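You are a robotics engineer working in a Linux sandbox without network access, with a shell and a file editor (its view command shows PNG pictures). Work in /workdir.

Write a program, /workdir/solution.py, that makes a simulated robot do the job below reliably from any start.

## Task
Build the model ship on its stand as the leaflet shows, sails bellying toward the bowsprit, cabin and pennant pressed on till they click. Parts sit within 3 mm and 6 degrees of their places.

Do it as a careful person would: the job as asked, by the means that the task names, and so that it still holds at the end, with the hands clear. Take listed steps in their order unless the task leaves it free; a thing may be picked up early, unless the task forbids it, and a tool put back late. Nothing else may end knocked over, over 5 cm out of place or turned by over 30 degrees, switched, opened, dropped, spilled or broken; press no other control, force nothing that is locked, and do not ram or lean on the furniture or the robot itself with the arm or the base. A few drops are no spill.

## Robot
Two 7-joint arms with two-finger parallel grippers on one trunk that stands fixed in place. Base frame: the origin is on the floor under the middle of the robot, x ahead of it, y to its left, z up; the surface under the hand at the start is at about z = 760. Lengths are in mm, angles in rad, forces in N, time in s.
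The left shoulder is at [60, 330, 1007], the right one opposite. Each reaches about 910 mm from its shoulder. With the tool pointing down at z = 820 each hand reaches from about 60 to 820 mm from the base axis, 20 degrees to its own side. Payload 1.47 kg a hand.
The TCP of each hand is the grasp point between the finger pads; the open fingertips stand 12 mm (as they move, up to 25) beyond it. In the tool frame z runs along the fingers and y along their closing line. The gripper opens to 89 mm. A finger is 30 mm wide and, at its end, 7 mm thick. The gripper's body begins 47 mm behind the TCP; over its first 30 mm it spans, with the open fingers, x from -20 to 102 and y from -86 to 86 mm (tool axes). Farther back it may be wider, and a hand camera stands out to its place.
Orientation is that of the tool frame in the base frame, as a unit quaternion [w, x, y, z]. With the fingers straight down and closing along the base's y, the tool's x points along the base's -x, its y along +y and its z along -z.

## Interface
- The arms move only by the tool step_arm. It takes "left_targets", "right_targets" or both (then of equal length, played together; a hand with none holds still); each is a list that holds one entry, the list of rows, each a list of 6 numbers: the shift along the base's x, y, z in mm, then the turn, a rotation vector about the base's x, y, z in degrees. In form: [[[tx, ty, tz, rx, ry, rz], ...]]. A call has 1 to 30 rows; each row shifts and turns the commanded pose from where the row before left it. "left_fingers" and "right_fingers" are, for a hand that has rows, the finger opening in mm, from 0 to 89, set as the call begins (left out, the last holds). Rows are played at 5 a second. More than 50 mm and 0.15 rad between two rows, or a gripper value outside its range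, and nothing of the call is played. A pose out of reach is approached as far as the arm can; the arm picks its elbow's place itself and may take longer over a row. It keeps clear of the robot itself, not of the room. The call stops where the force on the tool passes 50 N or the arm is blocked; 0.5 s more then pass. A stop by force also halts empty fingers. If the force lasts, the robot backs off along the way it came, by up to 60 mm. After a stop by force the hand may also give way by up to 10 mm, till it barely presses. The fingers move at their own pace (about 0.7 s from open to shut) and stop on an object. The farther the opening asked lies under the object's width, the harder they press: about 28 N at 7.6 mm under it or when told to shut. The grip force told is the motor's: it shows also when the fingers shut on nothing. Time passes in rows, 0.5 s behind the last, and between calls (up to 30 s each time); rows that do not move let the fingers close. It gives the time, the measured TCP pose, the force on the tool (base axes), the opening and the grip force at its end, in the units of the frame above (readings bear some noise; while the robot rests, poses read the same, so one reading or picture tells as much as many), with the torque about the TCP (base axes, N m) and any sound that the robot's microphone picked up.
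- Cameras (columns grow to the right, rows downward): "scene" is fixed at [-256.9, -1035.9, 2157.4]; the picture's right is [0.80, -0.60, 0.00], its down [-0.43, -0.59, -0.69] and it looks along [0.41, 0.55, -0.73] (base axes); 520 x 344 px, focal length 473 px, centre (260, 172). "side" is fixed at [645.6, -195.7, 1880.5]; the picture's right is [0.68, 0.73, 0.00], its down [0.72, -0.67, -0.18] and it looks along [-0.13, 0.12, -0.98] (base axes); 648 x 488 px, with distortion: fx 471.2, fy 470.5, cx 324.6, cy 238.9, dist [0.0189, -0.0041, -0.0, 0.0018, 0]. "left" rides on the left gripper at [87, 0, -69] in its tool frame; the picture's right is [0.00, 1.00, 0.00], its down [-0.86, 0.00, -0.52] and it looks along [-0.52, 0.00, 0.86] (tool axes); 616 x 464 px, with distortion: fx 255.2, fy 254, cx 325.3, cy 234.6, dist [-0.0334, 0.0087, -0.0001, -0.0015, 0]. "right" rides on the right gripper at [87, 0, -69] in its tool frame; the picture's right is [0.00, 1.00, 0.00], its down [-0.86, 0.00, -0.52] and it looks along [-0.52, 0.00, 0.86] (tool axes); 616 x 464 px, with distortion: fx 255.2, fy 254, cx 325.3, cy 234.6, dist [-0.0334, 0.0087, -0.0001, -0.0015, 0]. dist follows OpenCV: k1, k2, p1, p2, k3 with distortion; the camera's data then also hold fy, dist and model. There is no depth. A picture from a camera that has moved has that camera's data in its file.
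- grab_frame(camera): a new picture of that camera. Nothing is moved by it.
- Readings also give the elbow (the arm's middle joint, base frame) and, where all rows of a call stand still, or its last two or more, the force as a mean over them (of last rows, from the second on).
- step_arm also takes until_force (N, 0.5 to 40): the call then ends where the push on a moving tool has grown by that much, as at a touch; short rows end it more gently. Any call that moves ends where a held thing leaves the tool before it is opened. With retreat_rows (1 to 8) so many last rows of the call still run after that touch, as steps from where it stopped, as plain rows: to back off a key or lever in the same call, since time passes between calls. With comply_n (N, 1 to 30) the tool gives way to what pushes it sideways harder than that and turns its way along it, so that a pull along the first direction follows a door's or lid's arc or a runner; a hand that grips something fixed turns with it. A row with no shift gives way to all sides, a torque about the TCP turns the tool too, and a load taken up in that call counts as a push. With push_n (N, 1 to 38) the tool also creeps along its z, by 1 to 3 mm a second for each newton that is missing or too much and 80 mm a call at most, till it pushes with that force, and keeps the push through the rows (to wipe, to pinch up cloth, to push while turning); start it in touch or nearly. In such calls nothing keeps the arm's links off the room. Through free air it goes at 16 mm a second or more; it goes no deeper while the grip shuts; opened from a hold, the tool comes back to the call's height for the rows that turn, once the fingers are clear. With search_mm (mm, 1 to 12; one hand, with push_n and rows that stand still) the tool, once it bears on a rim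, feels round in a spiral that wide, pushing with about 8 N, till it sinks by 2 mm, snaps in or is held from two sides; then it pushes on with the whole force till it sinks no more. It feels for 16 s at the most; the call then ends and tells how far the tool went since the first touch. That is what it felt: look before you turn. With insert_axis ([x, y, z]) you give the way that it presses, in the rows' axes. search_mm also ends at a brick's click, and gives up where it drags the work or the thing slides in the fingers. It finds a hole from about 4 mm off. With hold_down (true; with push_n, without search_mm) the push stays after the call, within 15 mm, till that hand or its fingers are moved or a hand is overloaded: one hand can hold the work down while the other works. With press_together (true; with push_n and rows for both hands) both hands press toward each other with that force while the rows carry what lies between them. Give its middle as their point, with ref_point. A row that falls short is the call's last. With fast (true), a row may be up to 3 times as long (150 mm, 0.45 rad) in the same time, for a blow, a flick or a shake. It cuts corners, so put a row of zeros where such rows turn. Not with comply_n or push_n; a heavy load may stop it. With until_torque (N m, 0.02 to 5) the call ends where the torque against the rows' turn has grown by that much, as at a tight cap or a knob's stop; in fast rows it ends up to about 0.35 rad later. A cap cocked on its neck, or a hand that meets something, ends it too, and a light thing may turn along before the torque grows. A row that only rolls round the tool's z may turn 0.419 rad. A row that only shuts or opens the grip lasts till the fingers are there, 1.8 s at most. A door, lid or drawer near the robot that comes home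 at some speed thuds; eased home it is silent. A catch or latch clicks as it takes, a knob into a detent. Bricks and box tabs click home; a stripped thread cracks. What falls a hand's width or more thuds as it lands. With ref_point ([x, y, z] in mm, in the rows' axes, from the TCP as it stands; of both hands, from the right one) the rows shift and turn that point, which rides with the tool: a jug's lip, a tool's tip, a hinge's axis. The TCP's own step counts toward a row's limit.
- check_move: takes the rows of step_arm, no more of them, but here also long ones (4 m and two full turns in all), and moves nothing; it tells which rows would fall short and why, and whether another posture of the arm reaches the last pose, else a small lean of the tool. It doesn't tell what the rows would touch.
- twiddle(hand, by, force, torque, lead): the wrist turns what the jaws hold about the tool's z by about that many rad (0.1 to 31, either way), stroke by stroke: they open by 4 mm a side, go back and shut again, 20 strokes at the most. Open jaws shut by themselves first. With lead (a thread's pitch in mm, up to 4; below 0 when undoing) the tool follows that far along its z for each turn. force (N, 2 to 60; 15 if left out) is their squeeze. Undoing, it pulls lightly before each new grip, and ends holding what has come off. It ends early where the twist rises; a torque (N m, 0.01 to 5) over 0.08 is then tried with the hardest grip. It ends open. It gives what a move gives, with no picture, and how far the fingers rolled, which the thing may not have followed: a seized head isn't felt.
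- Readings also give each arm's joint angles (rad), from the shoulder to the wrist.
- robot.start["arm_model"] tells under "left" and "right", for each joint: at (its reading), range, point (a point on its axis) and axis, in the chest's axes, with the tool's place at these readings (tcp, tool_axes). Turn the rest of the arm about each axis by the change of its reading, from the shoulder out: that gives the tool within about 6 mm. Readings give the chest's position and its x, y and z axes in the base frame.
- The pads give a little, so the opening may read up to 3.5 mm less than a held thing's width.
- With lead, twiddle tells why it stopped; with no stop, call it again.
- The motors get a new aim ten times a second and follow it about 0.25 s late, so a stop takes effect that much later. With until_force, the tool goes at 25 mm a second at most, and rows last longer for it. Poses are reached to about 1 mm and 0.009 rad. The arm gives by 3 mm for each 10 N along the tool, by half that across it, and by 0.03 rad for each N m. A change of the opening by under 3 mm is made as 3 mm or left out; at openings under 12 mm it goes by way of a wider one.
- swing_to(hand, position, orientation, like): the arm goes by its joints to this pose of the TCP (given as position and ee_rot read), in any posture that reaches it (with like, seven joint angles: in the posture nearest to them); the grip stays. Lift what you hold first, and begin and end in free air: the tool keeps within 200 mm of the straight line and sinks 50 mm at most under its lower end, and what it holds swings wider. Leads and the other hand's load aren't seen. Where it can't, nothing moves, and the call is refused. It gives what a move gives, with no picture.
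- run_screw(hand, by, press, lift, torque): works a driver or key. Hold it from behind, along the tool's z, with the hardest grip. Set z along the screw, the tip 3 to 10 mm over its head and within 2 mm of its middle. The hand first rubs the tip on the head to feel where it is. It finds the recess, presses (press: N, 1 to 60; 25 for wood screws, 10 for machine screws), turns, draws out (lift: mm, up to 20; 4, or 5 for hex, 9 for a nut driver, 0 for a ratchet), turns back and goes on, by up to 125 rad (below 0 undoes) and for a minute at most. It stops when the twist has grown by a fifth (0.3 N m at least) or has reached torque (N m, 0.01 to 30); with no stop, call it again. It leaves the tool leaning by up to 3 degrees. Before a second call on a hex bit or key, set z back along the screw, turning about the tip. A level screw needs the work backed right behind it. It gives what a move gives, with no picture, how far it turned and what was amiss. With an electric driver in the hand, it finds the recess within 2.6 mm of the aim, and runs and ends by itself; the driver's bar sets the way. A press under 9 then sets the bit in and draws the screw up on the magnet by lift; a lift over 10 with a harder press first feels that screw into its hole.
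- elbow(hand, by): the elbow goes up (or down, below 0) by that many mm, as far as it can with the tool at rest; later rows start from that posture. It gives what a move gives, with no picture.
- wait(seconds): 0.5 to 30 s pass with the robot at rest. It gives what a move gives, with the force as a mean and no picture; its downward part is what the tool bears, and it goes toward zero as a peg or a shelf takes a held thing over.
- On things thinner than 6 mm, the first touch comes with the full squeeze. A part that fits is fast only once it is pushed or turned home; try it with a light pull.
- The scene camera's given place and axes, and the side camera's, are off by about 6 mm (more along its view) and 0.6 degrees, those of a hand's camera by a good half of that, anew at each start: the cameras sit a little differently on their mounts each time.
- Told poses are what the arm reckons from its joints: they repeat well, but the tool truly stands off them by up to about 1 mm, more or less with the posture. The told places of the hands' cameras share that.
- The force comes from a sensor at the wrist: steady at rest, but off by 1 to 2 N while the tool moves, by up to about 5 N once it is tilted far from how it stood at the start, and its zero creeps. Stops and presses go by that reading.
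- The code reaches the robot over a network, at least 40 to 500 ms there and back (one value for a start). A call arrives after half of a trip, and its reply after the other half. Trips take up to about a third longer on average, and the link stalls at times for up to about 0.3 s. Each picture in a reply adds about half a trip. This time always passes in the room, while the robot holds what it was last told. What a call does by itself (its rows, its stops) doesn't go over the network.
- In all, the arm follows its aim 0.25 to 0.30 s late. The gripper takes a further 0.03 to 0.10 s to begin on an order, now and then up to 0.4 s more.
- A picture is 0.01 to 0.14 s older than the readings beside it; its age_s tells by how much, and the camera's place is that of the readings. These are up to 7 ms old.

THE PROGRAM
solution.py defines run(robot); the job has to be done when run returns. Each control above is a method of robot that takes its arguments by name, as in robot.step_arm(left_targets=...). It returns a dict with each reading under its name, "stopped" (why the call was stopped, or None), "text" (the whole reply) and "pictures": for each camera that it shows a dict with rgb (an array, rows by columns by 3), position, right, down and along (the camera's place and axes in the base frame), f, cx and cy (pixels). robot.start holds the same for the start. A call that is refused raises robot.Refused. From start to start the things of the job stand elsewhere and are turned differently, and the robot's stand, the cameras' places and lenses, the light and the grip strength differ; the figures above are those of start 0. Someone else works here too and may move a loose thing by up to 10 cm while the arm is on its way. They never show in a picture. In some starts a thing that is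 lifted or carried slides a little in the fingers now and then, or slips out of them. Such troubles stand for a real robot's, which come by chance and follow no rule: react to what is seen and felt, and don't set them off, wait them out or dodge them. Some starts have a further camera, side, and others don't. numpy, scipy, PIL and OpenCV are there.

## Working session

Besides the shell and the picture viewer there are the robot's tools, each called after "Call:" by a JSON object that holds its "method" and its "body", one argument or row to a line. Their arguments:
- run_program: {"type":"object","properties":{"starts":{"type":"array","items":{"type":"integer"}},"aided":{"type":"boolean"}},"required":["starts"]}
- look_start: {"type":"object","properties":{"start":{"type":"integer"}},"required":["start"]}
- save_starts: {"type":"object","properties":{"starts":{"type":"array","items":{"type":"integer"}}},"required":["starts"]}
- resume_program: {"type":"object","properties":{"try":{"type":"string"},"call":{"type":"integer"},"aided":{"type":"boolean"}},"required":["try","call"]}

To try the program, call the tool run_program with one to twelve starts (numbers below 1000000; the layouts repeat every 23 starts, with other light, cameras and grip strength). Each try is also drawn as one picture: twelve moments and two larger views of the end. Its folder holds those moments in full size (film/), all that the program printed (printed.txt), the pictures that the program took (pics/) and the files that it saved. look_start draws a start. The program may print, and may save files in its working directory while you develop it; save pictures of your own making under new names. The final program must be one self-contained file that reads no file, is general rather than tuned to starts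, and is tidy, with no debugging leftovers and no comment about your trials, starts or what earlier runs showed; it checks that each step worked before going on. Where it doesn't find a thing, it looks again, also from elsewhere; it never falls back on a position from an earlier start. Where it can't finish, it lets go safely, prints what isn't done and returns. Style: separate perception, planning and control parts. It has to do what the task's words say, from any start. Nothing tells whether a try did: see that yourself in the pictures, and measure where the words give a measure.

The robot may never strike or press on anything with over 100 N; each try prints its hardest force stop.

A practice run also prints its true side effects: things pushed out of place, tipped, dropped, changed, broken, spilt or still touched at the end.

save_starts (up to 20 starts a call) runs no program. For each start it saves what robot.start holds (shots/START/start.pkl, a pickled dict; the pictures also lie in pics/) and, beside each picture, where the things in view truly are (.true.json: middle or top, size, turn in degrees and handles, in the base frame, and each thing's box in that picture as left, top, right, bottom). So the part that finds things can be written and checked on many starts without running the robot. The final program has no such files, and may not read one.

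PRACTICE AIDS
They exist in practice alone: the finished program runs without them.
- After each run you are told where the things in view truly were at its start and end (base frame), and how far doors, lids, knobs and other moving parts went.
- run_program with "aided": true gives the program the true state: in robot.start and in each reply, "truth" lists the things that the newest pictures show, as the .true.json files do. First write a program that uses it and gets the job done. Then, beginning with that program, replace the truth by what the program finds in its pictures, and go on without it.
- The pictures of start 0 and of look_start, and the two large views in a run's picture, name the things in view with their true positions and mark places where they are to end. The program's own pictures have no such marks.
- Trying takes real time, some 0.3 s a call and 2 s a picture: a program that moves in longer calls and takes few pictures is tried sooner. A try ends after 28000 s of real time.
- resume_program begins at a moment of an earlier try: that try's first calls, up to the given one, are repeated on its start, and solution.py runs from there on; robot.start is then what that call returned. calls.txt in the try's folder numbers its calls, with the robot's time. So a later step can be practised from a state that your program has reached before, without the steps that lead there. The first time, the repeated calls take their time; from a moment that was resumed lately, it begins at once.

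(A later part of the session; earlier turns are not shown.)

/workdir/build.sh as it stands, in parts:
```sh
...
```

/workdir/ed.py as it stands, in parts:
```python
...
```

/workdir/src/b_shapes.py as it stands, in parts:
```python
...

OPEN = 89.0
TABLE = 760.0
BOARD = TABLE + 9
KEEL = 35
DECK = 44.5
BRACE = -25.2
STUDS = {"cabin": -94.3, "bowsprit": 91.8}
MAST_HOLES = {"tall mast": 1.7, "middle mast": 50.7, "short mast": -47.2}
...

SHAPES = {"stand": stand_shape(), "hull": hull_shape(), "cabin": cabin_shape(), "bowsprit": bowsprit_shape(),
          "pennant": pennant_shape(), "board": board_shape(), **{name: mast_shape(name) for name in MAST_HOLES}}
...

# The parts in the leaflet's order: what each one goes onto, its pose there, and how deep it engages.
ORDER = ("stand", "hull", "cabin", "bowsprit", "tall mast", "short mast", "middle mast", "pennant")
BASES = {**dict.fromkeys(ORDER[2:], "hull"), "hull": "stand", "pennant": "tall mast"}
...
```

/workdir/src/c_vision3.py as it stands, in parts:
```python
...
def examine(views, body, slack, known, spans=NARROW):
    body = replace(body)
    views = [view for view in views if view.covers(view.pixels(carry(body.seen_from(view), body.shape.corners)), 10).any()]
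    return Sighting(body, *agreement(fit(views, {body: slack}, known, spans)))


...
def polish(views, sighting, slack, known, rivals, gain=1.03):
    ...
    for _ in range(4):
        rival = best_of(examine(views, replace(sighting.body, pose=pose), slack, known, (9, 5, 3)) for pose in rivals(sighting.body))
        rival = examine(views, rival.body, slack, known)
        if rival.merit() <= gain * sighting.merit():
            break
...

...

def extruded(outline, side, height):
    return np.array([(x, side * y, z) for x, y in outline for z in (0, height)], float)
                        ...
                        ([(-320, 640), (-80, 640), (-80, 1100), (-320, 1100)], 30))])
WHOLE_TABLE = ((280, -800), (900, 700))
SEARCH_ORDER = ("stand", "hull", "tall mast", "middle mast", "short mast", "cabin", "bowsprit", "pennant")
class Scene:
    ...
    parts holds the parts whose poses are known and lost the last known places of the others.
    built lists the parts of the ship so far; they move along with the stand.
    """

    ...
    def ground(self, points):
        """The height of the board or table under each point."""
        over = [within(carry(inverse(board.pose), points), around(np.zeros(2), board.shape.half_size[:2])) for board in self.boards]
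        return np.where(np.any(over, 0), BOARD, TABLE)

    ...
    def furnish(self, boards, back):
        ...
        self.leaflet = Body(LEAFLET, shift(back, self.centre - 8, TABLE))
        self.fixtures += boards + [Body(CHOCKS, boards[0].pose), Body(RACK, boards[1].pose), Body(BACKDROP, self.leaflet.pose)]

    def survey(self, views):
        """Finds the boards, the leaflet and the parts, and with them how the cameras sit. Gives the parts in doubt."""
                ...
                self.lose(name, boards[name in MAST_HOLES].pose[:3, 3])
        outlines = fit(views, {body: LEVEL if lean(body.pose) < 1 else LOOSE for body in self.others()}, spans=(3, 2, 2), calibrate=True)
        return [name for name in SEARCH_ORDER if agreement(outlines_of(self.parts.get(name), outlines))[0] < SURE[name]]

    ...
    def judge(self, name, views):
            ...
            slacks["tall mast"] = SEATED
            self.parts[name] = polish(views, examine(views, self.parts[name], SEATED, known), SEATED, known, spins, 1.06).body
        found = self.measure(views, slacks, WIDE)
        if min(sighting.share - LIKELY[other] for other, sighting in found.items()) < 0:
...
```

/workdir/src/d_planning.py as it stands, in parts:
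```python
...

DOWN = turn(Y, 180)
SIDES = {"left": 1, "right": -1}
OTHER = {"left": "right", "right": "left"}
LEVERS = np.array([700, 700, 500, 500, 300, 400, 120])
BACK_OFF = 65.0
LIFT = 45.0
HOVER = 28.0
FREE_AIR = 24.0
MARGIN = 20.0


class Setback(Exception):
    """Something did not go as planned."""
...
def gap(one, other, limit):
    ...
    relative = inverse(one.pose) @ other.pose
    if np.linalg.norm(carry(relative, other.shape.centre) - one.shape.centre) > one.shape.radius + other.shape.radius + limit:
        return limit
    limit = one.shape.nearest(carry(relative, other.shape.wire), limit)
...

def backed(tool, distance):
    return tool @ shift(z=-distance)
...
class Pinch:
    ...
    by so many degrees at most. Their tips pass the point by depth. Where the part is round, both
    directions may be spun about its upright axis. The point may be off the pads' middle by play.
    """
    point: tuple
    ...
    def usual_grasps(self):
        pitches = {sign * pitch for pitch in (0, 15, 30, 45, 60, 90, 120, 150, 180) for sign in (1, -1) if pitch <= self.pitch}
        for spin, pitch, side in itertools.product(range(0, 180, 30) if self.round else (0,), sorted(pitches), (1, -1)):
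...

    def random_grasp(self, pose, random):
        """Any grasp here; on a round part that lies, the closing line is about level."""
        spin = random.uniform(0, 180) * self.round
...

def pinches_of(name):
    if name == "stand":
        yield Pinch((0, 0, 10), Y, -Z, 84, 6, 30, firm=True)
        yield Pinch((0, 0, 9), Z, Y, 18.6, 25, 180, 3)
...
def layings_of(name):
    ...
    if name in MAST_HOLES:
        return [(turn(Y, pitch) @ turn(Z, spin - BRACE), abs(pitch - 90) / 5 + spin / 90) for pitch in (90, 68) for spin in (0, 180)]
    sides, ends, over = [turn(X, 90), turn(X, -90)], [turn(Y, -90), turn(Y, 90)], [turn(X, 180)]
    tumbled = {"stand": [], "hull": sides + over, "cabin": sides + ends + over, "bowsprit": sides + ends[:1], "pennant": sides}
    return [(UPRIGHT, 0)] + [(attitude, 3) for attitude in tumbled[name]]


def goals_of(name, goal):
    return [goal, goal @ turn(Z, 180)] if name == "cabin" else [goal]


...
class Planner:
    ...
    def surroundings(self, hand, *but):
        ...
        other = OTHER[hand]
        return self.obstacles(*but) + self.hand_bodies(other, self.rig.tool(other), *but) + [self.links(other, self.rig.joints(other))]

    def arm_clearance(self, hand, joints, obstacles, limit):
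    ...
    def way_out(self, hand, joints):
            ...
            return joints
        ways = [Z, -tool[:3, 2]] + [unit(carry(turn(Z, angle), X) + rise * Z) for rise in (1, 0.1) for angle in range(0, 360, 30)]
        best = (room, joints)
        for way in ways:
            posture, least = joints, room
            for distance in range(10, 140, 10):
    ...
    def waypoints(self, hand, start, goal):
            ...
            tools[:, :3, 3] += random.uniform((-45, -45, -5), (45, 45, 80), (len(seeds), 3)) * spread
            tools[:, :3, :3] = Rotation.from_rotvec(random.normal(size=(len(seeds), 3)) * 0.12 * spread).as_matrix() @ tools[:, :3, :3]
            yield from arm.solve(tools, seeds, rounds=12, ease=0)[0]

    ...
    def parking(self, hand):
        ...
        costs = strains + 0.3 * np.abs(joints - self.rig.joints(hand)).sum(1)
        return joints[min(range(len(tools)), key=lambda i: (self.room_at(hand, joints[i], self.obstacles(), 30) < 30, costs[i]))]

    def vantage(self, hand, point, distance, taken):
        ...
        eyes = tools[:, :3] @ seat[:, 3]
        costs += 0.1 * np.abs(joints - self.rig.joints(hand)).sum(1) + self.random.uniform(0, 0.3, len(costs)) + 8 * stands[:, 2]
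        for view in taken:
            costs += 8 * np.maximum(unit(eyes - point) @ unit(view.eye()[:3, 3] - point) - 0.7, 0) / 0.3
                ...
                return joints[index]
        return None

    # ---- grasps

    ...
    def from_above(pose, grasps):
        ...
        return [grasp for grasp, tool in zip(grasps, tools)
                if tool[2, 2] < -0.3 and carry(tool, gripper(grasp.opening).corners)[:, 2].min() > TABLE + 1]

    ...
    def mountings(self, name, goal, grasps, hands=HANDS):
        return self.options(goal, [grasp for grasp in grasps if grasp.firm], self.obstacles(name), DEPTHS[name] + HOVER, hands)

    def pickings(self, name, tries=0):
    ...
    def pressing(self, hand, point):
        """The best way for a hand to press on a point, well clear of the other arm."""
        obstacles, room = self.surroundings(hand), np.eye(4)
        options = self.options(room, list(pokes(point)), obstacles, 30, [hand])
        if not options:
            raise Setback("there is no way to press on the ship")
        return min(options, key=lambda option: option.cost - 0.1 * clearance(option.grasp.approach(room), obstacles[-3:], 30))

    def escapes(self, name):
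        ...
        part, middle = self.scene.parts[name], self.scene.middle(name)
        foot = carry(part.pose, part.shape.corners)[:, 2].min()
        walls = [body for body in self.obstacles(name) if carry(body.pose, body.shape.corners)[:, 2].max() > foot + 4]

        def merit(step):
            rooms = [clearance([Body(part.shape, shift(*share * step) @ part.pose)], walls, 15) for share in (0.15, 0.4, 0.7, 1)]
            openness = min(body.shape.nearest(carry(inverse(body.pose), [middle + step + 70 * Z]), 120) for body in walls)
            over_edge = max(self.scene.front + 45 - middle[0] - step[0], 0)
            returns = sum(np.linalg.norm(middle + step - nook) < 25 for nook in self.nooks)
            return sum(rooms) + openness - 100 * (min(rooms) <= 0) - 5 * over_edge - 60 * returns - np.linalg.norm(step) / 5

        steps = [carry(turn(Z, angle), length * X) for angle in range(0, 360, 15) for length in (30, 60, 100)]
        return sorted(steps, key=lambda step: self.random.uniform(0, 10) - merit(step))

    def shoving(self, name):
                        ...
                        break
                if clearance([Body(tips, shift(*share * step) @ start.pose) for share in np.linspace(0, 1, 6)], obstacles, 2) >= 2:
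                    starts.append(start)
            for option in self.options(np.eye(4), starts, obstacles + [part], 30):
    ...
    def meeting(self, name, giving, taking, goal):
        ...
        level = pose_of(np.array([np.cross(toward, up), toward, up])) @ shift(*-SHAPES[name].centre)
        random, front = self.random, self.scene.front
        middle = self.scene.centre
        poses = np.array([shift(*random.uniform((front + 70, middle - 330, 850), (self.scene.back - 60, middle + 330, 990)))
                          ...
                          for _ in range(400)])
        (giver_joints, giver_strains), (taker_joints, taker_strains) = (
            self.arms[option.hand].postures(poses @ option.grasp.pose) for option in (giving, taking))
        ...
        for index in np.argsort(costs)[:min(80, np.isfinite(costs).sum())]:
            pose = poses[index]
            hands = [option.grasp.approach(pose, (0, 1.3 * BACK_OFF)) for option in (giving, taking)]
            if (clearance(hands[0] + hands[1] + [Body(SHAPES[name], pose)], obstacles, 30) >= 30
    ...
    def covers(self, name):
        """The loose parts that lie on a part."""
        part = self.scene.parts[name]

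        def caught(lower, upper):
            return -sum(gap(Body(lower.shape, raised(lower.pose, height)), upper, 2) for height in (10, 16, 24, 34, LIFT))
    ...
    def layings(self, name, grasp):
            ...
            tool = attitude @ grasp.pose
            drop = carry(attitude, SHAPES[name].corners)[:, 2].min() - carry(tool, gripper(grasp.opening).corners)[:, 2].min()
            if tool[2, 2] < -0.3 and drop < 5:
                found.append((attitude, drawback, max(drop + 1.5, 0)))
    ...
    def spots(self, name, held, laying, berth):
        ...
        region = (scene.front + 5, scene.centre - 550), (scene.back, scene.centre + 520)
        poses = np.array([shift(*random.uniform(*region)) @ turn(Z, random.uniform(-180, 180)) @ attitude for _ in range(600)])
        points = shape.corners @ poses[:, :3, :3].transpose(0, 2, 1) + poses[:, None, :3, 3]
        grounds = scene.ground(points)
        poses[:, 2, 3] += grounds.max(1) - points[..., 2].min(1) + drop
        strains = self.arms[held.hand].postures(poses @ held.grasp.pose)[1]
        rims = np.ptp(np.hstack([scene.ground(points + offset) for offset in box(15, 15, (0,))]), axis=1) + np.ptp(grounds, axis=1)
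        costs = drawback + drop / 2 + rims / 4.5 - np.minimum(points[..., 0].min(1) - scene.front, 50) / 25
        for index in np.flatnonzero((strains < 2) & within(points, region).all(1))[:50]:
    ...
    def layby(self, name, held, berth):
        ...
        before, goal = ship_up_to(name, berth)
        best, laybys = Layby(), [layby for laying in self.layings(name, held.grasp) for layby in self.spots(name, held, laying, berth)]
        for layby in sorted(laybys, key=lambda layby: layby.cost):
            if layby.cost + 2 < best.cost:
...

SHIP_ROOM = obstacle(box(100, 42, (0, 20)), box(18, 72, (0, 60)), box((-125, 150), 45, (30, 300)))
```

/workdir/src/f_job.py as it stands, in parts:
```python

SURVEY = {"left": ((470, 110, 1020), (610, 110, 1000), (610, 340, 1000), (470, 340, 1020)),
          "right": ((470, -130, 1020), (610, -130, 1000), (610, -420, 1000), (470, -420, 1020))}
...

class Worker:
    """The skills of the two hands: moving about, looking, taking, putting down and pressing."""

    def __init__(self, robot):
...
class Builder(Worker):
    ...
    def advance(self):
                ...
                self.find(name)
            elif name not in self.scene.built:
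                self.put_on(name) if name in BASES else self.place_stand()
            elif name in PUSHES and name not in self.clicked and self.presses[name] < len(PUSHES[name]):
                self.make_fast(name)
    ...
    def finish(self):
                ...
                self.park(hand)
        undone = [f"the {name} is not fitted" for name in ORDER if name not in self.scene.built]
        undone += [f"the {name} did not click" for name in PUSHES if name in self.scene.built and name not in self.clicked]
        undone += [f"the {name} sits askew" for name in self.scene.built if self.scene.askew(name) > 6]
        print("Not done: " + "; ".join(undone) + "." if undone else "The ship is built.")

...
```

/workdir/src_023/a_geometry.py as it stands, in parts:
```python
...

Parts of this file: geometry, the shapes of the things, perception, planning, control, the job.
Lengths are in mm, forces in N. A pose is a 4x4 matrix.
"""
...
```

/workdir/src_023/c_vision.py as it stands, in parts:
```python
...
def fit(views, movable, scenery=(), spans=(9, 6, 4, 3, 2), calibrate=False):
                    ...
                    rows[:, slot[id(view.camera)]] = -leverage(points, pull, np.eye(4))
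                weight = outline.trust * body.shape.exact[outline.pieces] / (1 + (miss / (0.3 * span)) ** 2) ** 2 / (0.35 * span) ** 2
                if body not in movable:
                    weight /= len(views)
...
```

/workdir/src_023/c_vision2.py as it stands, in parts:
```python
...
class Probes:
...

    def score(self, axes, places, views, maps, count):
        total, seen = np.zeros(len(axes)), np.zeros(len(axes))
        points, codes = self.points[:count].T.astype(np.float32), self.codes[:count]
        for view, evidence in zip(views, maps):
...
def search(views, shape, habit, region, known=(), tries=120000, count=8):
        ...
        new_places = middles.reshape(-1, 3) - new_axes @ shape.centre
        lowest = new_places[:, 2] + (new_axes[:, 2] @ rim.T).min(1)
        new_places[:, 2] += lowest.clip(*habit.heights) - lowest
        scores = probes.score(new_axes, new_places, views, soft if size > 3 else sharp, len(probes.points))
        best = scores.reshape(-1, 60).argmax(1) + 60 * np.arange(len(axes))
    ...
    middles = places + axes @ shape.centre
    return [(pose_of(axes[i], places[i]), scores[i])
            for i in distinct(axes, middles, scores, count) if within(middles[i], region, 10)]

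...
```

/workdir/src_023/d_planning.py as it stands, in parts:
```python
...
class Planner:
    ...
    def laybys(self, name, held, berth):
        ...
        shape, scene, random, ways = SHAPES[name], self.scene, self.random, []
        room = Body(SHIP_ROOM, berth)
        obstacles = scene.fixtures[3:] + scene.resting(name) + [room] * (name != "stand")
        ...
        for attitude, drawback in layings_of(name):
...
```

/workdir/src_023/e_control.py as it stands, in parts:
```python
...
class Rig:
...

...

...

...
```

```bash
cd /workdir && grep -n '.\{121,125\}$' src/*.py | awk -F: '{l=$0; sub(/^[^:]*:[^:]*:/,"",l); if (length(l)>120 && length(l)<=125) print}'
```

```text
src/b_shapes.py:158:SOLIDS = {name: Shape(shape.pieces + [Piece("sail", "cream", carry(turn(Z, BRACE), box((4.1, 7), half + 2, (foot - 2, top))))
src/c_vision.py:72:            likeness = [np.log(((1 + unlikeness(shades * gain, ground) / 8) ** -4).sum(1) + 0.01).sum() for gain in gains]
src/c_vision2.py:56:            column, row = ((near[:, k] * scale + np.float32(view.centre[k] / 2 + 0.25)).astype(np.int32) for k in (0, 1))
src/c_vision3.py:8:        tumbled = replace(tumbled, colours=("brown", "red", "oak"), rests=[(turn(X, roll), 9) for roll in range(0, 360, 30)])
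src/c_vision3.py:43:    views = [view for view in views if view.covers(view.pixels(carry(body.seen_from(view), body.shape.corners)), 10).any()]
src/c_vision3.py:91:    return best_of(examine(views, Body(shape, pose), slack, known) for pose, _ in search(views, shape, habit, region, known))
src/c_vision3.py:259:        """A sighting as of a part that rests on the ground, and flat if it is nearly upright, if the views allow that."""
src/d_planning.py:48:            link[:, :3, :3] = link[:, :3, :3] @ (np.eye(3) + np.sin(angle) * cross + (1 - np.cos(angle)) * cross @ cross)
src/d_planning.py:180:        return Grasp(pose_of(axes, place), self.width, min(self.width + spare, OPEN), cost, self.firm and abs(pitch) <= 55)
src/d_planning.py:191:            spin = np.degrees(np.arctan2(pose[2, 1], pose[2, 0]) - np.arctan2(*self.closing[1::-1])) + random.normal(90, 3)
src/d_planning.py:454:                          @ shift(*-carry(seat @ turn(X, 8), farther * distance * Z)) for yaw, slope, farther in stands])
src/d_planning.py:534:            openness = min(body.shape.nearest(carry(inverse(body.pose), [middle + step + 70 * Z]), 120) for body in walls)
src/d_planning.py:537:            return sum(rooms) + openness - 100 * (min(rooms) <= 0) - 5 * over_edge - 60 * returns - np.linalg.norm(step) / 5
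src/d_planning.py:603:        poses = np.array([shift(*random.uniform((front + 70, middle - 330, 850), (self.scene.back - 60, middle + 330, 990)))
src/d_planning.py:621:                                           obstacles + hands[0] + [self.links(giving.hand, giver_joints[index])], 30) >= 30
src/d_planning.py:624:                return Meeting(pose @ giving.grasp.pose, giver_joints[index], replace(taking, joints=taker_joints[index]))
src/d_planning.py:634:            return -sum(gap(Body(lower.shape, raised(lower.pose, height)), upper, 2) for height in (10, 16, 24, 34, LIFT))
src/d_planning.py:641:        return [name for name in self.scene.loose("stand") if gap(Body(SHIP_ROOM, berth), self.scene.parts[name], 3) < 3]
src/d_planning.py:704:        """How and where to lay a part down, so that it can be fetched from there when it is due, or else be turned over."""
src/f_job.py:111:        """Searches views for a part, and looks closely at the best guess unless it is sure. Tells whether it is found."""
src/f_job.py:212:        return Option(part.hand, replace(self.grasps[part.hand], pose=inverse(part.pose)), self.rig.joints(part.hand), 0.0)
src/f_job.py:372:        self.clicked, self.presses, self.misses, self.moves, self.mends = set(), Counter(), Counter(), Counter(), Counter()
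src/f_job.py:491:        """Makes sure that a part sits on its seat, with more views if these leave doubt; if not, it is to be fitted anew.
src/f_job.py:551:        undone += [f"the {name} did not click" for name in PUSHES if name in self.scene.built and name not in self.clicked]
```

```bash
cd /workdir && cp -r src src_026 && cat > e18.py <<'EOF'
from ed import *
sub(A,'''Parts of this file: geometry, the shapes of the things, perception, planning, control, the job.
''','''Models of the parts are fitted to the colour borders in the hand cameras' pictures. From these poses the
planner chooses grasps, handovers and free paths. Each part is measured again in the hand, lowered onto its
seat by touch and looked at afterwards; a part that slips or was moved is searched for and taken anew.

Parts of this file: geometry, the shapes of the things, perception, planning, control, the job.
''')
# ---- shapes
sub(B,'''OPEN = 89.0
TABLE = 760.0
BOARD = TABLE + 9
KEEL = 35
DECK = 44.5
BRACE = -25.2
''','''# A part's frame has its origin on the face that it is seated on, x toward the bow and z up.
OPEN = 89.0
TABLE = 760.0
BOARD = TABLE + 9
# The keel's height over the table, the deck's over the keel, and how far the yards are turned (degrees).
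KEEL, DECK, BRACE = 35.0, 44.5, -25.2
''')
cut(B,'SHAPES = {"stand"',"\n# The parts in the leaflet's order",'''def solid_shape(name):
    """A part as the fingers meet it: to them, a sail fills the whole plane of its yard."""
    sails = [box((4.1, 7), half + 2, (foot - 2, top)) for top, half, foot in SAILS.get(name, ())]
    return Shape(SHAPES[name].pieces + [Piece("sail", "cream", carry(turn(Z, BRACE), sail)) for sail in sails])


SHAPES = {"stand": stand_shape(), "hull": hull_shape(), "cabin": cabin_shape(), "bowsprit": bowsprit_shape(),
          "pennant": pennant_shape(), "board": board_shape(), **{name: mast_shape(name) for name in MAST_HOLES}}
SOLIDS = {name: solid_shape(name) for name in SHAPES}
''')
# ---- perception
sub(C1,'''            likeness = [np.log(((1 + unlikeness(shades * gain, ground) / 8) ** -4).sum(1) + 0.01).sum() for gain in gains]
''','''            likeness = [np.log(((1 + unlikeness(shades * gain, ground) / 8) ** -4).sum(1) + 0.01).sum()
                        for gain in gains]
''')
sub(C1,'''                weight = outline.trust * body.shape.exact[outline.pieces] / (1 + (miss / (0.3 * span)) ** 2) ** 2 / (0.35 * span) ** 2
''','''                weight = outline.trust * body.shape.exact[outline.pieces] / (0.35 * span) ** 2
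                weight /= (1 + (miss / (0.3 * span)) ** 2) ** 2
''')
sub(C2,'''            column, row = ((near[:, k] * scale + np.float32(view.centre[k] / 2 + 0.25)).astype(np.int32) for k in (0, 1))
''','''            centre = np.float32(view.centre / 2 + 0.25)
            column, row = ((near[:, k] * scale + centre[k]).astype(np.int32) for k in (0, 1))
''')
sub(C2,'''    def score(self, axes, places, views, maps, count):
''','''    def score(self, axes, places, views, maps, count):
        """For many poses: how well the first so many points find their colours in the views' evidence maps."""
''')
sub(C3,'''        tumbled = replace(tumbled, colours=("brown", "red", "oak"), rests=[(turn(X, roll), 9) for roll in range(0, 360, 30)])
''','''        rolled = [(turn(X, roll), 9) for roll in range(0, 360, 30)]
        tumbled = replace(tumbled, colours=("brown", "red", "oak"), rests=rolled)
''')
sub(C3,'''    body = replace(body)
    views = [view for view in views if view.covers(view.pixels(carry(body.seen_from(view), body.shape.corners)), 10).any()]
''','''    """Fits a copy of a body to the views that show it."""
    body, corners = replace(body), body.shape.corners
    views = [view for view in views if view.covers(view.pixels(carry(body.seen_from(view), corners)), 10).any()]
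''')
sub(C3,'''        rival = best_of(examine(views, replace(sighting.body, pose=pose), slack, known, (9, 5, 3)) for pose in rivals(sighting.body))
''','''        rival = best_of(examine(views, replace(sighting.body, pose=pose), slack, known, (9, 5, 3))
                        for pose in rivals(sighting.body))
''')
sub(C3,'''    return best_of(examine(views, Body(shape, pose), slack, known) for pose, _ in search(views, shape, habit, region, known))
''','''    guesses = search(views, shape, habit, region, known)
    return best_of(examine(views, Body(shape, pose), slack, known) for pose in guesses)
''')
sub(C2,'''    return [(pose_of(axes[i], places[i]), scores[i])
            for i in distinct(axes, middles, scores, count) if within(middles[i], region, 10)]''','''    chosen = distinct(axes, middles, scores, count)
    return [pose_of(axes[i], places[i]) for i in chosen if within(middles[i], region, 10)]''')
cut(C3,"def extruded(outline","WHOLE_TABLE =",'''def clutter(side, nudge):
    """The room taken on one side of the leaflet by the cards and baskets, the crates, and the plates."""
    baskets = [(-80, 610 + nudge), (-25, 420 + nudge), (75, 280 + nudge), (185, 215), (300, 215), (300, 900), (-80, 900)]
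    crates = [(90, 620), (255, 320), (255, 1200), (20, 1200), (20, 740)]
    plates = [(-320, 640), (-80, 640), (-80, 1100), (-320, 1100)]
    return [np.array([(x, side * y, z) for x, y in outline for z in (0, height)], float)
            for outline, height in ((baskets, 105), (crates, 500), (plates, 30))]


TABLE_TOP = obstacle(box((250, 1300), 1200, (TABLE - 200, TABLE)))
# What stands on the left and on the right board, in their frames.
CHOCKS = obstacle(*[box(10, 10, (0, 23)) + place for place in box((-55, 15), (27, 93), (0,))])
RACK = obstacle(box((-130, 90), (-12, 32), (0, 29)))
# What stands behind and beside the boards, about the middle of the leaflet's foot.
LEAFLET = obstacle(np.vstack([box((0, 300), 225, (0,)), box((135, 300), 225, (265,))]))
BACKDROP = obstacle(LEAFLET.corners, box((255, 600), 700, (0, 700)), *clutter(1, 0), *clutter(-1, 55))
''')
sub(C3,'''    baskets = [(-80, 610 + nudge), (-25, 420 + nudge), (75, 280 + nudge), (185, 215), (300, 215), (300, 900), (-80, 900)]
''','''    baskets = [(-80, 610 + nudge), (-25, 420 + nudge), (75, 280 + nudge),
               (185, 215), (300, 215), (300, 900), (-80, 900)]
''')
sub(C3,'''        over = [within(carry(inverse(board.pose), points), around(np.zeros(2), board.shape.half_size[:2])) for board in self.boards]
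''','''        top = around(np.zeros(2), SHAPES["board"].half_size[:2])
        over = [within(carry(inverse(board.pose), points), top) for board in self.boards]
''')
sub(C3,'''        self.fixtures += boards + [Body(CHOCKS, boards[0].pose), Body(RACK, boards[1].pose), Body(BACKDROP, self.leaflet.pose)]
''','''        self.fixtures += boards + [Body(CHOCKS, boards[0].pose), Body(RACK, boards[1].pose),
                                   Body(BACKDROP, self.leaflet.pose)]
''')
sub(C3,'''        outlines = fit(views, {body: LEVEL if lean(body.pose) < 1 else LOOSE for body in self.others()}, spans=(3, 2, 2), calibrate=True)
''','''        slacks = {body: LEVEL if lean(body.pose) < 1 else LOOSE for body in self.others()}
        outlines = fit(views, slacks, spans=(3, 2, 2), calibrate=True)
''')
sub(C3,'"""A sighting as of a part that rests on the ground, and flat if it is nearly upright, if the views allow that."""','"""Sets a sighted part on the ground, and level if it is nearly so, as far as the views allow that."""')
sub(C3,'''            self.parts[name] = polish(views, examine(views, self.parts[name], SEATED, known), SEATED, known, spins, 1.06).body
''','''            believed = examine(views, self.parts[name], SEATED, known)
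            self.parts[name] = polish(views, believed, SEATED, known, spins, 1.06).body
''')
sub(C3,'''    built lists the parts of the ship so far; they move along with the stand.
''','''    built lists the parts of the ship so far; they move along with the stand. fixtures holds the table, the two
    boards and then all else that stays where it is. front, back and centre tell where the work space lies.
''')
# ---- planning
sub(P,'''DOWN = turn(Y, 180)
SIDES = {"left": 1, "right": -1}
OTHER = {"left": "right", "right": "left"}
LEVERS = np.array([700, 700, 500, 500, 300, 400, 120])
BACK_OFF = 65.0
LIFT = 45.0
HOVER = 28.0
FREE_AIR = 24.0
MARGIN = 20.0
''','''DOWN = turn(Y, 180)
SIDES = {"left": 1, "right": -1}
OTHER = {"left": "right", "right": "left"}
# About how far the hand goes for a radian of each joint.
LEVERS = np.array([700, 700, 500, 500, 300, 400, 120])
# How far a hand stands back from a part, lifts it, and holds it over its place.
BACK_OFF, LIFT, HOVER = 65.0, 45.0, 28.0
# The room that a hand has at the ends of a swing, and on its way.
FREE_AIR, MARGIN = 24.0, 20.0
# The room that the ship and the hands' work on it take, about the stand.
SHIP_ROOM = obstacle(box(100, 42, (0, 20)), box(18, 72, (0, 60)), box((-125, 150), 45, (30, 300)))
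''')
sub(P,'''


SHIP_ROOM = obstacle(box(100, 42, (0, 20)), box(18, 72, (0, 60)), box((-125, 150), 45, (30, 300)))''','')
sub(P,'''            link[:, :3, :3] = link[:, :3, :3] @ (np.eye(3) + np.sin(angle) * cross + (1 - np.cos(angle)) * cross @ cross)
''','''            bend = np.eye(3) + np.sin(angle) * cross + (1 - np.cos(angle)) * cross @ cross
            link[:, :3, :3] = link[:, :3, :3] @ bend
''')
sub(P,'''    if np.linalg.norm(carry(relative, other.shape.centre) - one.shape.centre) > one.shape.radius + other.shape.radius + limit:
''','''    apart = np.linalg.norm(carry(relative, other.shape.centre) - one.shape.centre)
    if apart > one.shape.radius + other.shape.radius + limit:
''')
sub(P,'''        return Grasp(pose_of(axes, place), self.width, min(self.width + spare, OPEN), cost, self.firm and abs(pitch) <= 55)
''','''        firm = self.firm and abs(pitch) <= 55
        return Grasp(pose_of(axes, place), self.width, min(self.width + spare, OPEN), cost, firm)
''')
cut(P,"        pitches = {sign * pitch for","\n    def random_grasp",'''        pitches = [pitch for pitch in (0, 15, 30, 45, 60, 90, 120, 150, 180) if pitch <= self.pitch]
        pitches = sorted({*pitches, *np.negative(pitches)})
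        for spin, pitch, side in itertools.product(range(0, 180, 30) if self.round else (0,), pitches, (1, -1)):
            for offset in (0, 8) if pitch else (0,):
                yield self.grasp(spin, pitch, side, offset, self.depth, self.spare)
''')
cut(P,"            spin = np.degrees(np.arctan2(pose[2, 1]","\n\ndef pinches_of",'''            steepest = np.arctan2(pose[2, 1], pose[2, 0]) - np.arctan2(self.closing[1], self.closing[0])
            spin = np.degrees(steepest) + random.normal(90, 3)
        return self.grasp(spin, random.uniform(-1, 1) * self.pitch, random.choice((1, -1)),
                          random.uniform(-1, 1) * self.play, random.uniform(0.55, 1) * self.depth,
                          random.choice((self.spare, 6)))
''')
sub(P,'''    directions may be spun about its upright axis. The point may be off the pads' middle by play.
''','''    directions may be spun about its upright axis. The point may be off the pads' middle by play,
    and the fingers come wider than the part by spare.
''')
sub(P,'''        return [(turn(Y, pitch) @ turn(Z, spin - BRACE), abs(pitch - 90) / 5 + spin / 90) for pitch in (90, 68) for spin in (0, 180)]
''','''        return [(turn(Y, pitch) @ turn(Z, spin - BRACE), abs(pitch - 90) / 5 + spin / 90)
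                for pitch in (90, 68) for spin in (0, 180)]
''')
sub(P,'''"cabin": sides + ends + over, "bowsprit"''','''"cabin": sides + ends + over,
               "bowsprit"''')
sub(P,'''def goals_of(name, goal):
''','''def goals_of(name, goal):
    """The poses that are as good as a part's goal: the cabin is the same both ways round."""
''')
sub(P,'''        return self.obstacles(*but) + self.hand_bodies(other, self.rig.tool(other), *but) + [self.links(other, self.rig.joints(other))]
''','''        arm = self.hand_bodies(other, self.rig.tool(other), *but) + [self.links(other, self.rig.joints(other))]
        return self.obstacles(*but) + arm
''')
sub(P,'''        ways = [Z, -tool[:3, 2]] + [unit(carry(turn(Z, angle), X) + rise * Z) for rise in (1, 0.1) for angle in range(0, 360, 30)]
        best = (room, joints)
        for way in ways:
''','''        slants = [unit(carry(turn(Z, angle), X) + rise * Z) for rise in (1, 0.1) for angle in range(0, 360, 30)]
        best = (room, joints)
        for way in [Z, -tool[:3, 2]] + slants:
''')
sub(P,'''            tools[:, :3, :3] = Rotation.from_rotvec(random.normal(size=(len(seeds), 3)) * 0.12 * spread).as_matrix() @ tools[:, :3, :3]
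''','''            tilts = Rotation.from_rotvec(random.normal(size=(len(seeds), 3)) * 0.12 * spread)
            tools[:, :3, :3] = tilts.as_matrix() @ tools[:, :3, :3]
''')
sub(P,'''        return joints[min(range(len(tools)), key=lambda i: (self.room_at(hand, joints[i], self.obstacles(), 30) < 30, costs[i]))]
''','''        cramped = [self.room_at(hand, posture, self.obstacles(), 30) < 30 for posture in joints]
        return joints[np.lexsort((costs, cramped))[0]]
''')
sub(P,'''                          @ shift(*-carry(seat @ turn(X, 8), farther * distance * Z)) for yaw, slope, farther in stands])
''','''                          @ shift(*-carry(seat @ turn(X, 8), farther * distance * Z))
                          for yaw, slope, farther in stands])
''')
sub(P,'''        costs += 0.1 * np.abs(joints - self.rig.joints(hand)).sum(1) + self.random.uniform(0, 0.3, len(costs)) + 8 * stands[:, 2]
''','''        costs += 0.1 * np.abs(joints - self.rig.joints(hand)).sum(1) + 8 * stands[:, 2]
        costs += self.random.uniform(0, 0.3, len(costs))
''')
sub(P,'''        return self.options(goal, [grasp for grasp in grasps if grasp.firm], self.obstacles(name), DEPTHS[name] + HOVER, hands)
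''','''        """The ways to put a part on at its goal with any of these grasps."""
        firm = [grasp for grasp in grasps if grasp.firm]
        return self.options(goal, firm, self.obstacles(name), DEPTHS[name] + HOVER, hands)
''')
sub(P,'''        return min(options, key=lambda option: option.cost - 0.1 * clearance(option.grasp.approach(room), obstacles[-3:], 30))
''','''        rooms = [clearance(option.grasp.approach(np.eye(4)), obstacles[-3:], 30) for option in options]
        return options[np.argmin([option.cost - 0.1 * room for option, room in zip(options, rooms)])]
''')
sub(P,'''        obstacles, room = self.surroundings(hand), np.eye(4)
        options = self.options(room, list''','''        obstacles = self.surroundings(hand)
        options = self.options(np.eye(4), list''')
cut(P,"        def merit(step):\n            rooms","        steps = [carry(turn(Z, angle), length * X)",'''        def merit(step):
            way = [Body(part.shape, shift(*share * step) @ part.pose) for share in (0.15, 0.4, 0.7, 1)]
            rooms, end = [clearance([body], walls, 15) for body in way], middle + step
            openness = min(body.shape.nearest(carry(inverse(body.pose), [end + 70 * Z]), 120) for body in walls)
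            over_edge = max(self.scene.front + 45 - end[0], 0)
            returns = sum(np.linalg.norm(end - nook) < 25 for nook in self.nooks)
            drawbacks = 100 * (min(rooms) <= 0) + 5 * over_edge + 60 * returns + np.linalg.norm(step) / 5
            return sum(rooms) + openness - drawbacks

''')
sub(P,'''                if clearance([Body(tips, shift(*share * step) @ start.pose) for share in np.linspace(0, 1, 6)], obstacles, 2) >= 2:
''','''                way = [Body(tips, shift(*share * step) @ start.pose) for share in np.linspace(0, 1, 6)]
                if clearance(way, obstacles, 2) >= 2:
''')
cut(P,"        random, front = self.random, self.scene.front\n        middle = self.scene.centre","        (giver_joints, giver_strains)",'''        random, front, middle = self.random, self.scene.front, self.scene.centre
        space = (front + 70, middle - 330, 850), (self.scene.back - 60, middle + 330, 990)
        poses = np.array([shift(*random.uniform(*space)) @ turn(Z, random.normal() * 25)
                          @ turn(Y, random.uniform(-50, 10)) @ turn(X, random.normal() * 15) @ level
                          for _ in range(400)])
''')
cut(P,"            pose = poses[index]\n            hands = [option","        return None\n\n    # ---- places",'''            pose, giver, taker = poses[index], giver_joints[index], taker_joints[index]
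            hands = [option.grasp.approach(pose, (0, 1.3 * BACK_OFF)) for option in (giving, taking)]
            if (clearance(hands[0] + hands[1] + [Body(SHAPES[name], pose)], obstacles, 30) >= 30
                    and self.arm_clearance(giving.hand, giver, obstacles + hands[1], 30) >= 30
                    and self.arm_clearance(taking.hand, taker,
                                           obstacles + hands[0] + [self.links(giving.hand, giver)], 30) >= 30
                    and self.arms[giving.hand].follows(giver, hands[0][1].pose)
                    and self.arms[taking.hand].follows(taker, hands[1][1].pose)):
                return Meeting(pose @ giving.grasp.pose, giver, replace(taking, joints=taker))
''')
sub(P,'''            return -sum(gap(Body(lower.shape, raised(lower.pose, height)), upper, 2) for height in (10, 16, 24, 34, LIFT))
''','''            lifted = [Body(lower.shape, raised(lower.pose, height)) for height in (10, 16, 24, 34, LIFT)]
            return -sum(gap(body, upper, 2) for body in lifted)
''')
sub(P,'''        return [name for name in self.scene.loose("stand") if gap(Body(SHIP_ROOM, berth), self.scene.parts[name], 3) < 3]
''','''        room = Body(SHIP_ROOM, berth)
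        return [name for name in self.scene.loose("stand") if gap(room, self.scene.parts[name], 3) < 3]
''')
sub(P,'''            drop = carry(attitude, SHAPES[name].corners)[:, 2].min() - carry(tool, gripper(grasp.opening).corners)[:, 2].min()
''','''            drop = lowest(Body(SHAPES[name], attitude)) - lowest(Body(gripper(grasp.opening), tool))
''')
sub(P,'''def backed(tool, distance):''','''def lowest(body):
    return carry(body.pose, body.shape.corners)[:, 2].min()


def backed(tool, distance):''')
sub(P,"carry(tool, gripper(grasp.opening).corners)[:, 2].min() > TABLE + 1]","lowest(Body(gripper(grasp.opening), tool)) > TABLE + 1]")
sub(P,"        foot = carry(part.pose, part.shape.corners)[:, 2].min()\n","        foot = lowest(part)\n")
sub(P,'''        poses = np.array([shift(*random.uniform(*region)) @ turn(Z, random.uniform(-180, 180)) @ attitude for _ in range(600)])
''','''        poses = np.array([shift(*random.uniform(*region)) @ turn(Z, random.uniform(-180, 180)) @ attitude
                          for _ in range(600)])
''')
sub(P,'''        rims = np.ptp(np.hstack([scene.ground(points + offset) for offset in box(15, 15, (0,))]), axis=1) + np.ptp(grounds, axis=1)
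''','''        nearby = np.hstack([scene.ground(points + offset) for offset in box(15, 15, (0,))])
        rims = np.ptp(nearby, axis=1) + np.ptp(grounds, axis=1)
''')
sub(P,'"""How and where to lay a part down, so that it can be fetched from there when it is due, or else be turned over."""','"""How and where to lay a part down, so that it can be fetched when it is due, or else be turned over."""')
sub(P,'''        best, laybys = Layby(), [layby for laying in self.layings(name, held.grasp) for layby in self.spots(name, held, laying, berth)]
''','''        laybys = [layby for laying in self.layings(name, held.grasp) for layby in self.spots(name, held, laying, berth)]
        best = Layby()
''')
# ---- control and job
cut(J,"SURVEY = {","\n\nclass Worker",'''# From where the hands first look over the table, and where the right one waits for its turn.
SURVEY = {"left": ((470, 110, 1020), (610, 110, 1000), (610, 340, 1000), (470, 340, 1020)),
          "right": ((470, -130, 1020), (610, -130, 1000), (610, -420, 1000), (470, -420, 1020))}
ASIDE = (420, -380, 1040)
# Fingers that read less than this hold nothing.
SHUT = 1.2
# Where the hull is held down and the cabin is pressed.
DECK_GRIP, ROOF = (28, 0, DECK), (0, 0, SHAPES["cabin"].corners[:, 2].max())
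# The offsets at which a part feels for its seat.
FEELERS = 2.2 * np.array([0 * X, Y, -Y, X, -X, X + Y, -X - Y, X - Y, Y - X])
''')
sub(J,'"""Searches views for a part, and looks closely at the best guess unless it is sure. Tells whether it is found."""','"""Searches views for a part and looks closely at an unsure guess. Tells whether it is found."""')
sub(J,'''        part = self.scene.parts[name]
        return Option(part.hand, replace(self.grasps[part.hand], pose=inverse(part.pose)), self.rig.joints(part.hand), 0.0)
''','''        """How a hand has a part now."""
        hand, pose = self.scene.parts[name].hand, self.scene.parts[name].pose
        return Option(hand, replace(self.grasps[hand], pose=inverse(pose)), self.rig.joints(hand), 0.0)
''')
sub(J,'''        self.clicked, self.presses, self.misses, self.moves, self.mends = set(), Counter(), Counter(), Counter(), Counter()
        self.berth = None
''','''        self.berth, self.clicked = None, set()
        # How often each part was pressed, missed its seat, was moved out of the way, and was straightened.
        self.presses, self.misses, self.moves, self.mends = Counter(), Counter(), Counter(), Counter()
''')
sub(J,'''        """Makes sure that a part sits on its seat, with more views if these leave doubt; if not, it is to be fitted anew.

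        A part that has clicked is left where it is.
''','''        """Makes sure that a part sits on its seat, with more views if these leave doubt.

        If it does not, it is to be fitted anew, unless it has clicked.
''')
sub(J,'''        undone = [f"the {name} is not fitted" for name in ORDER if name not in self.scene.built]
        undone += [f"the {name} did not click" for name in PUSHES if name in self.scene.built and name not in self.clicked]
        undone += [f"the {name} sits askew" for name in self.scene.built if self.scene.askew(name) > 6]
''','''        built = self.scene.built
        undone = [f"the {name} is not fitted" for name in ORDER if name not in built]
        undone += [f"the {name} did not click" for name in built if name in PUSHES and name not in self.clicked]
        undone += [f"the {name} sits askew" for name in built if self.scene.askew(name) > 6]
''')
sub(J,'''                self.put_on(name) if name in BASES else self.place_stand()
''','''                self.put_on(name)
''')
sub(J,'''            elif name not in self.scene.built:
                self.put_on(name)
''','''            elif not self.scene.built:
                self.place_stand()
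            elif name not in self.scene.built:
                self.put_on(name)
''')
sub(E,"def press(self, hand, force, lowest, free, stride=1.5):","def press(self, hand, force, floor, free, stride=1.5):")
sub(E,"or the tool sinks to the lowest height.","or the tool sinks to the floor's height.")
sub(E,"self.tool(hand)[2, 3] < lowest:","self.tool(hand)[2, 3] < floor:")
sub(E,"""                raise Setback(stopped)
        return self.clicks > clicks
""","""                raise Setback(stopped)
""")
sub(C2,'''        lowest = new_places[:, 2] + (new_axes[:, 2] @ rim.T).min(1)
        new_places[:, 2] += lowest.clip(*habit.heights) - lowest
''','''        feet = new_places[:, 2] + (new_axes[:, 2] @ rim.T).min(1)
        new_places[:, 2] += feet.clip(*habit.heights) - feet
''')
EOF
python3 e18.py && ./build.sh && grep -n '.\{121,\}' src/*.py; cat > t51.py <<'EOF'
import glob,sys
for f in sorted(glob.glob(f'/workdir/{sys.argv[1]}/*.py')): exec(compile(open(f).read(),f,'exec'))
print({n:len(grasps_of(n)) for n in ORDER},{n:len(SHAPES[n].edge_ends) for n in ORDER})
r=np.random.default_rng(0)
for n in ('short mast','pennant','bowsprit'): print([sum(p.random_grasp(np.eye(4),r).suits(n) for _ in range(200)) for p in pinches_of(n)])
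EOF
export OMP_NUM_THREADS=1 OPENBLAS_NUM_THREADS=1; python3 t51.py src; python3 t51.py src_023
```

```text
2708 solution.py
{'stand': 12, 'hull': 235, 'cabin': 288, 'bowsprit': 152, 'tall mast': 619, 'short mast': 626, 'middle mast': 624, 'pennant': 478} {'stand': 624, 'hull': 483, 'cabin': 72, 'bowsprit': 111, 'tall mast': 830, 'short mast': 470, 'middle mast': 620, 'pennant': 139}
[np.int64(200), np.int64(130), np.int64(0), np.int64(200), np.int64(200), np.int64(200), np.int64(0), np.int64(68), np.int64(64), np.int64(198), np.int64(200)]
[np.int64(164), np.int64(200), np.int64(93), np.int64(200)]
[np.int64(200), np.int64(97), np.int64(200), np.int64(200), np.int64(148), np.int64(0)]
{'stand': 12, 'hull': 175, 'cabin': 288, 'bowsprit': 150, 'tall mast': 622, 'short mast': 626, 'middle mast': 624, 'pennant': 478} {'stand': 624, 'hull': 483, 'cabin': 72, 'bowsprit': 111, 'tall mast': 830, 'short mast': 470, 'middle mast': 620, 'pennant': 139}
[np.int64(200), np.int64(130), np.int64(0), np.int64(200), np.int64(200), np.int64(200), np.int64(0), np.int64(68), np.int64(64), np.int64(198), np.int64(200)]
[np.int64(164), np.int64(200), np.int64(92), np.int64(200)]
[np.int64(200), np.int64(97), np.int64(151), np.int64(0)]
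```

```bash
cd /workdir && ./build.sh && wc -l solution.py && ls
```

```text
2708 solution.py
2708 solution.py
__pycache__
build.sh
calib_sift.py
data.py
dev_base.py
dev_tail.py
dv.py
e1.py
e10.py
e11.py
e12.py
e13.py
e14.py
e15.py
e16.py
e17.py
e18.py
e2.py
e3.py
e9.py
ed.py
exp1.py
hook.py
kin.py
label.py
label0.py
lg.sh
lib.py
m1.py
mkres.py
mkscene.py
mock.py
mockdrop.py
mount0.pkl
pal.py
pics
res.py
rs.py
runs
shots
solution.py
src
src_013
src_015
src_023
src_026
start0
t1.py
t10.py
t11.py
t12.py
t13.py
t14.py
t15.py
t16.py
t17.py
t18.py
t19.py
t2.py
t20.py
t21.py
t22.py
t23.py
t24.py
t25.py
t26.py
t27.py
t28.py
t29.py
t3.py
t30.py
t31.py
t32.py
t33.py
t34.py
t35.py
t36.py
t37.py
t38.py
t39.py
t4.py
t40.py
t41.py
t42.py
t43.py
t44.py
t45.py
t46.py
t47.py
t48.py
t49.py
t5.py
t50.py
t51.py
t6.py
t7.py
t8.py
t9.py
tr.py
truth.py
tsurvey.py
tune.py
tune2.py
v
vw.py
```

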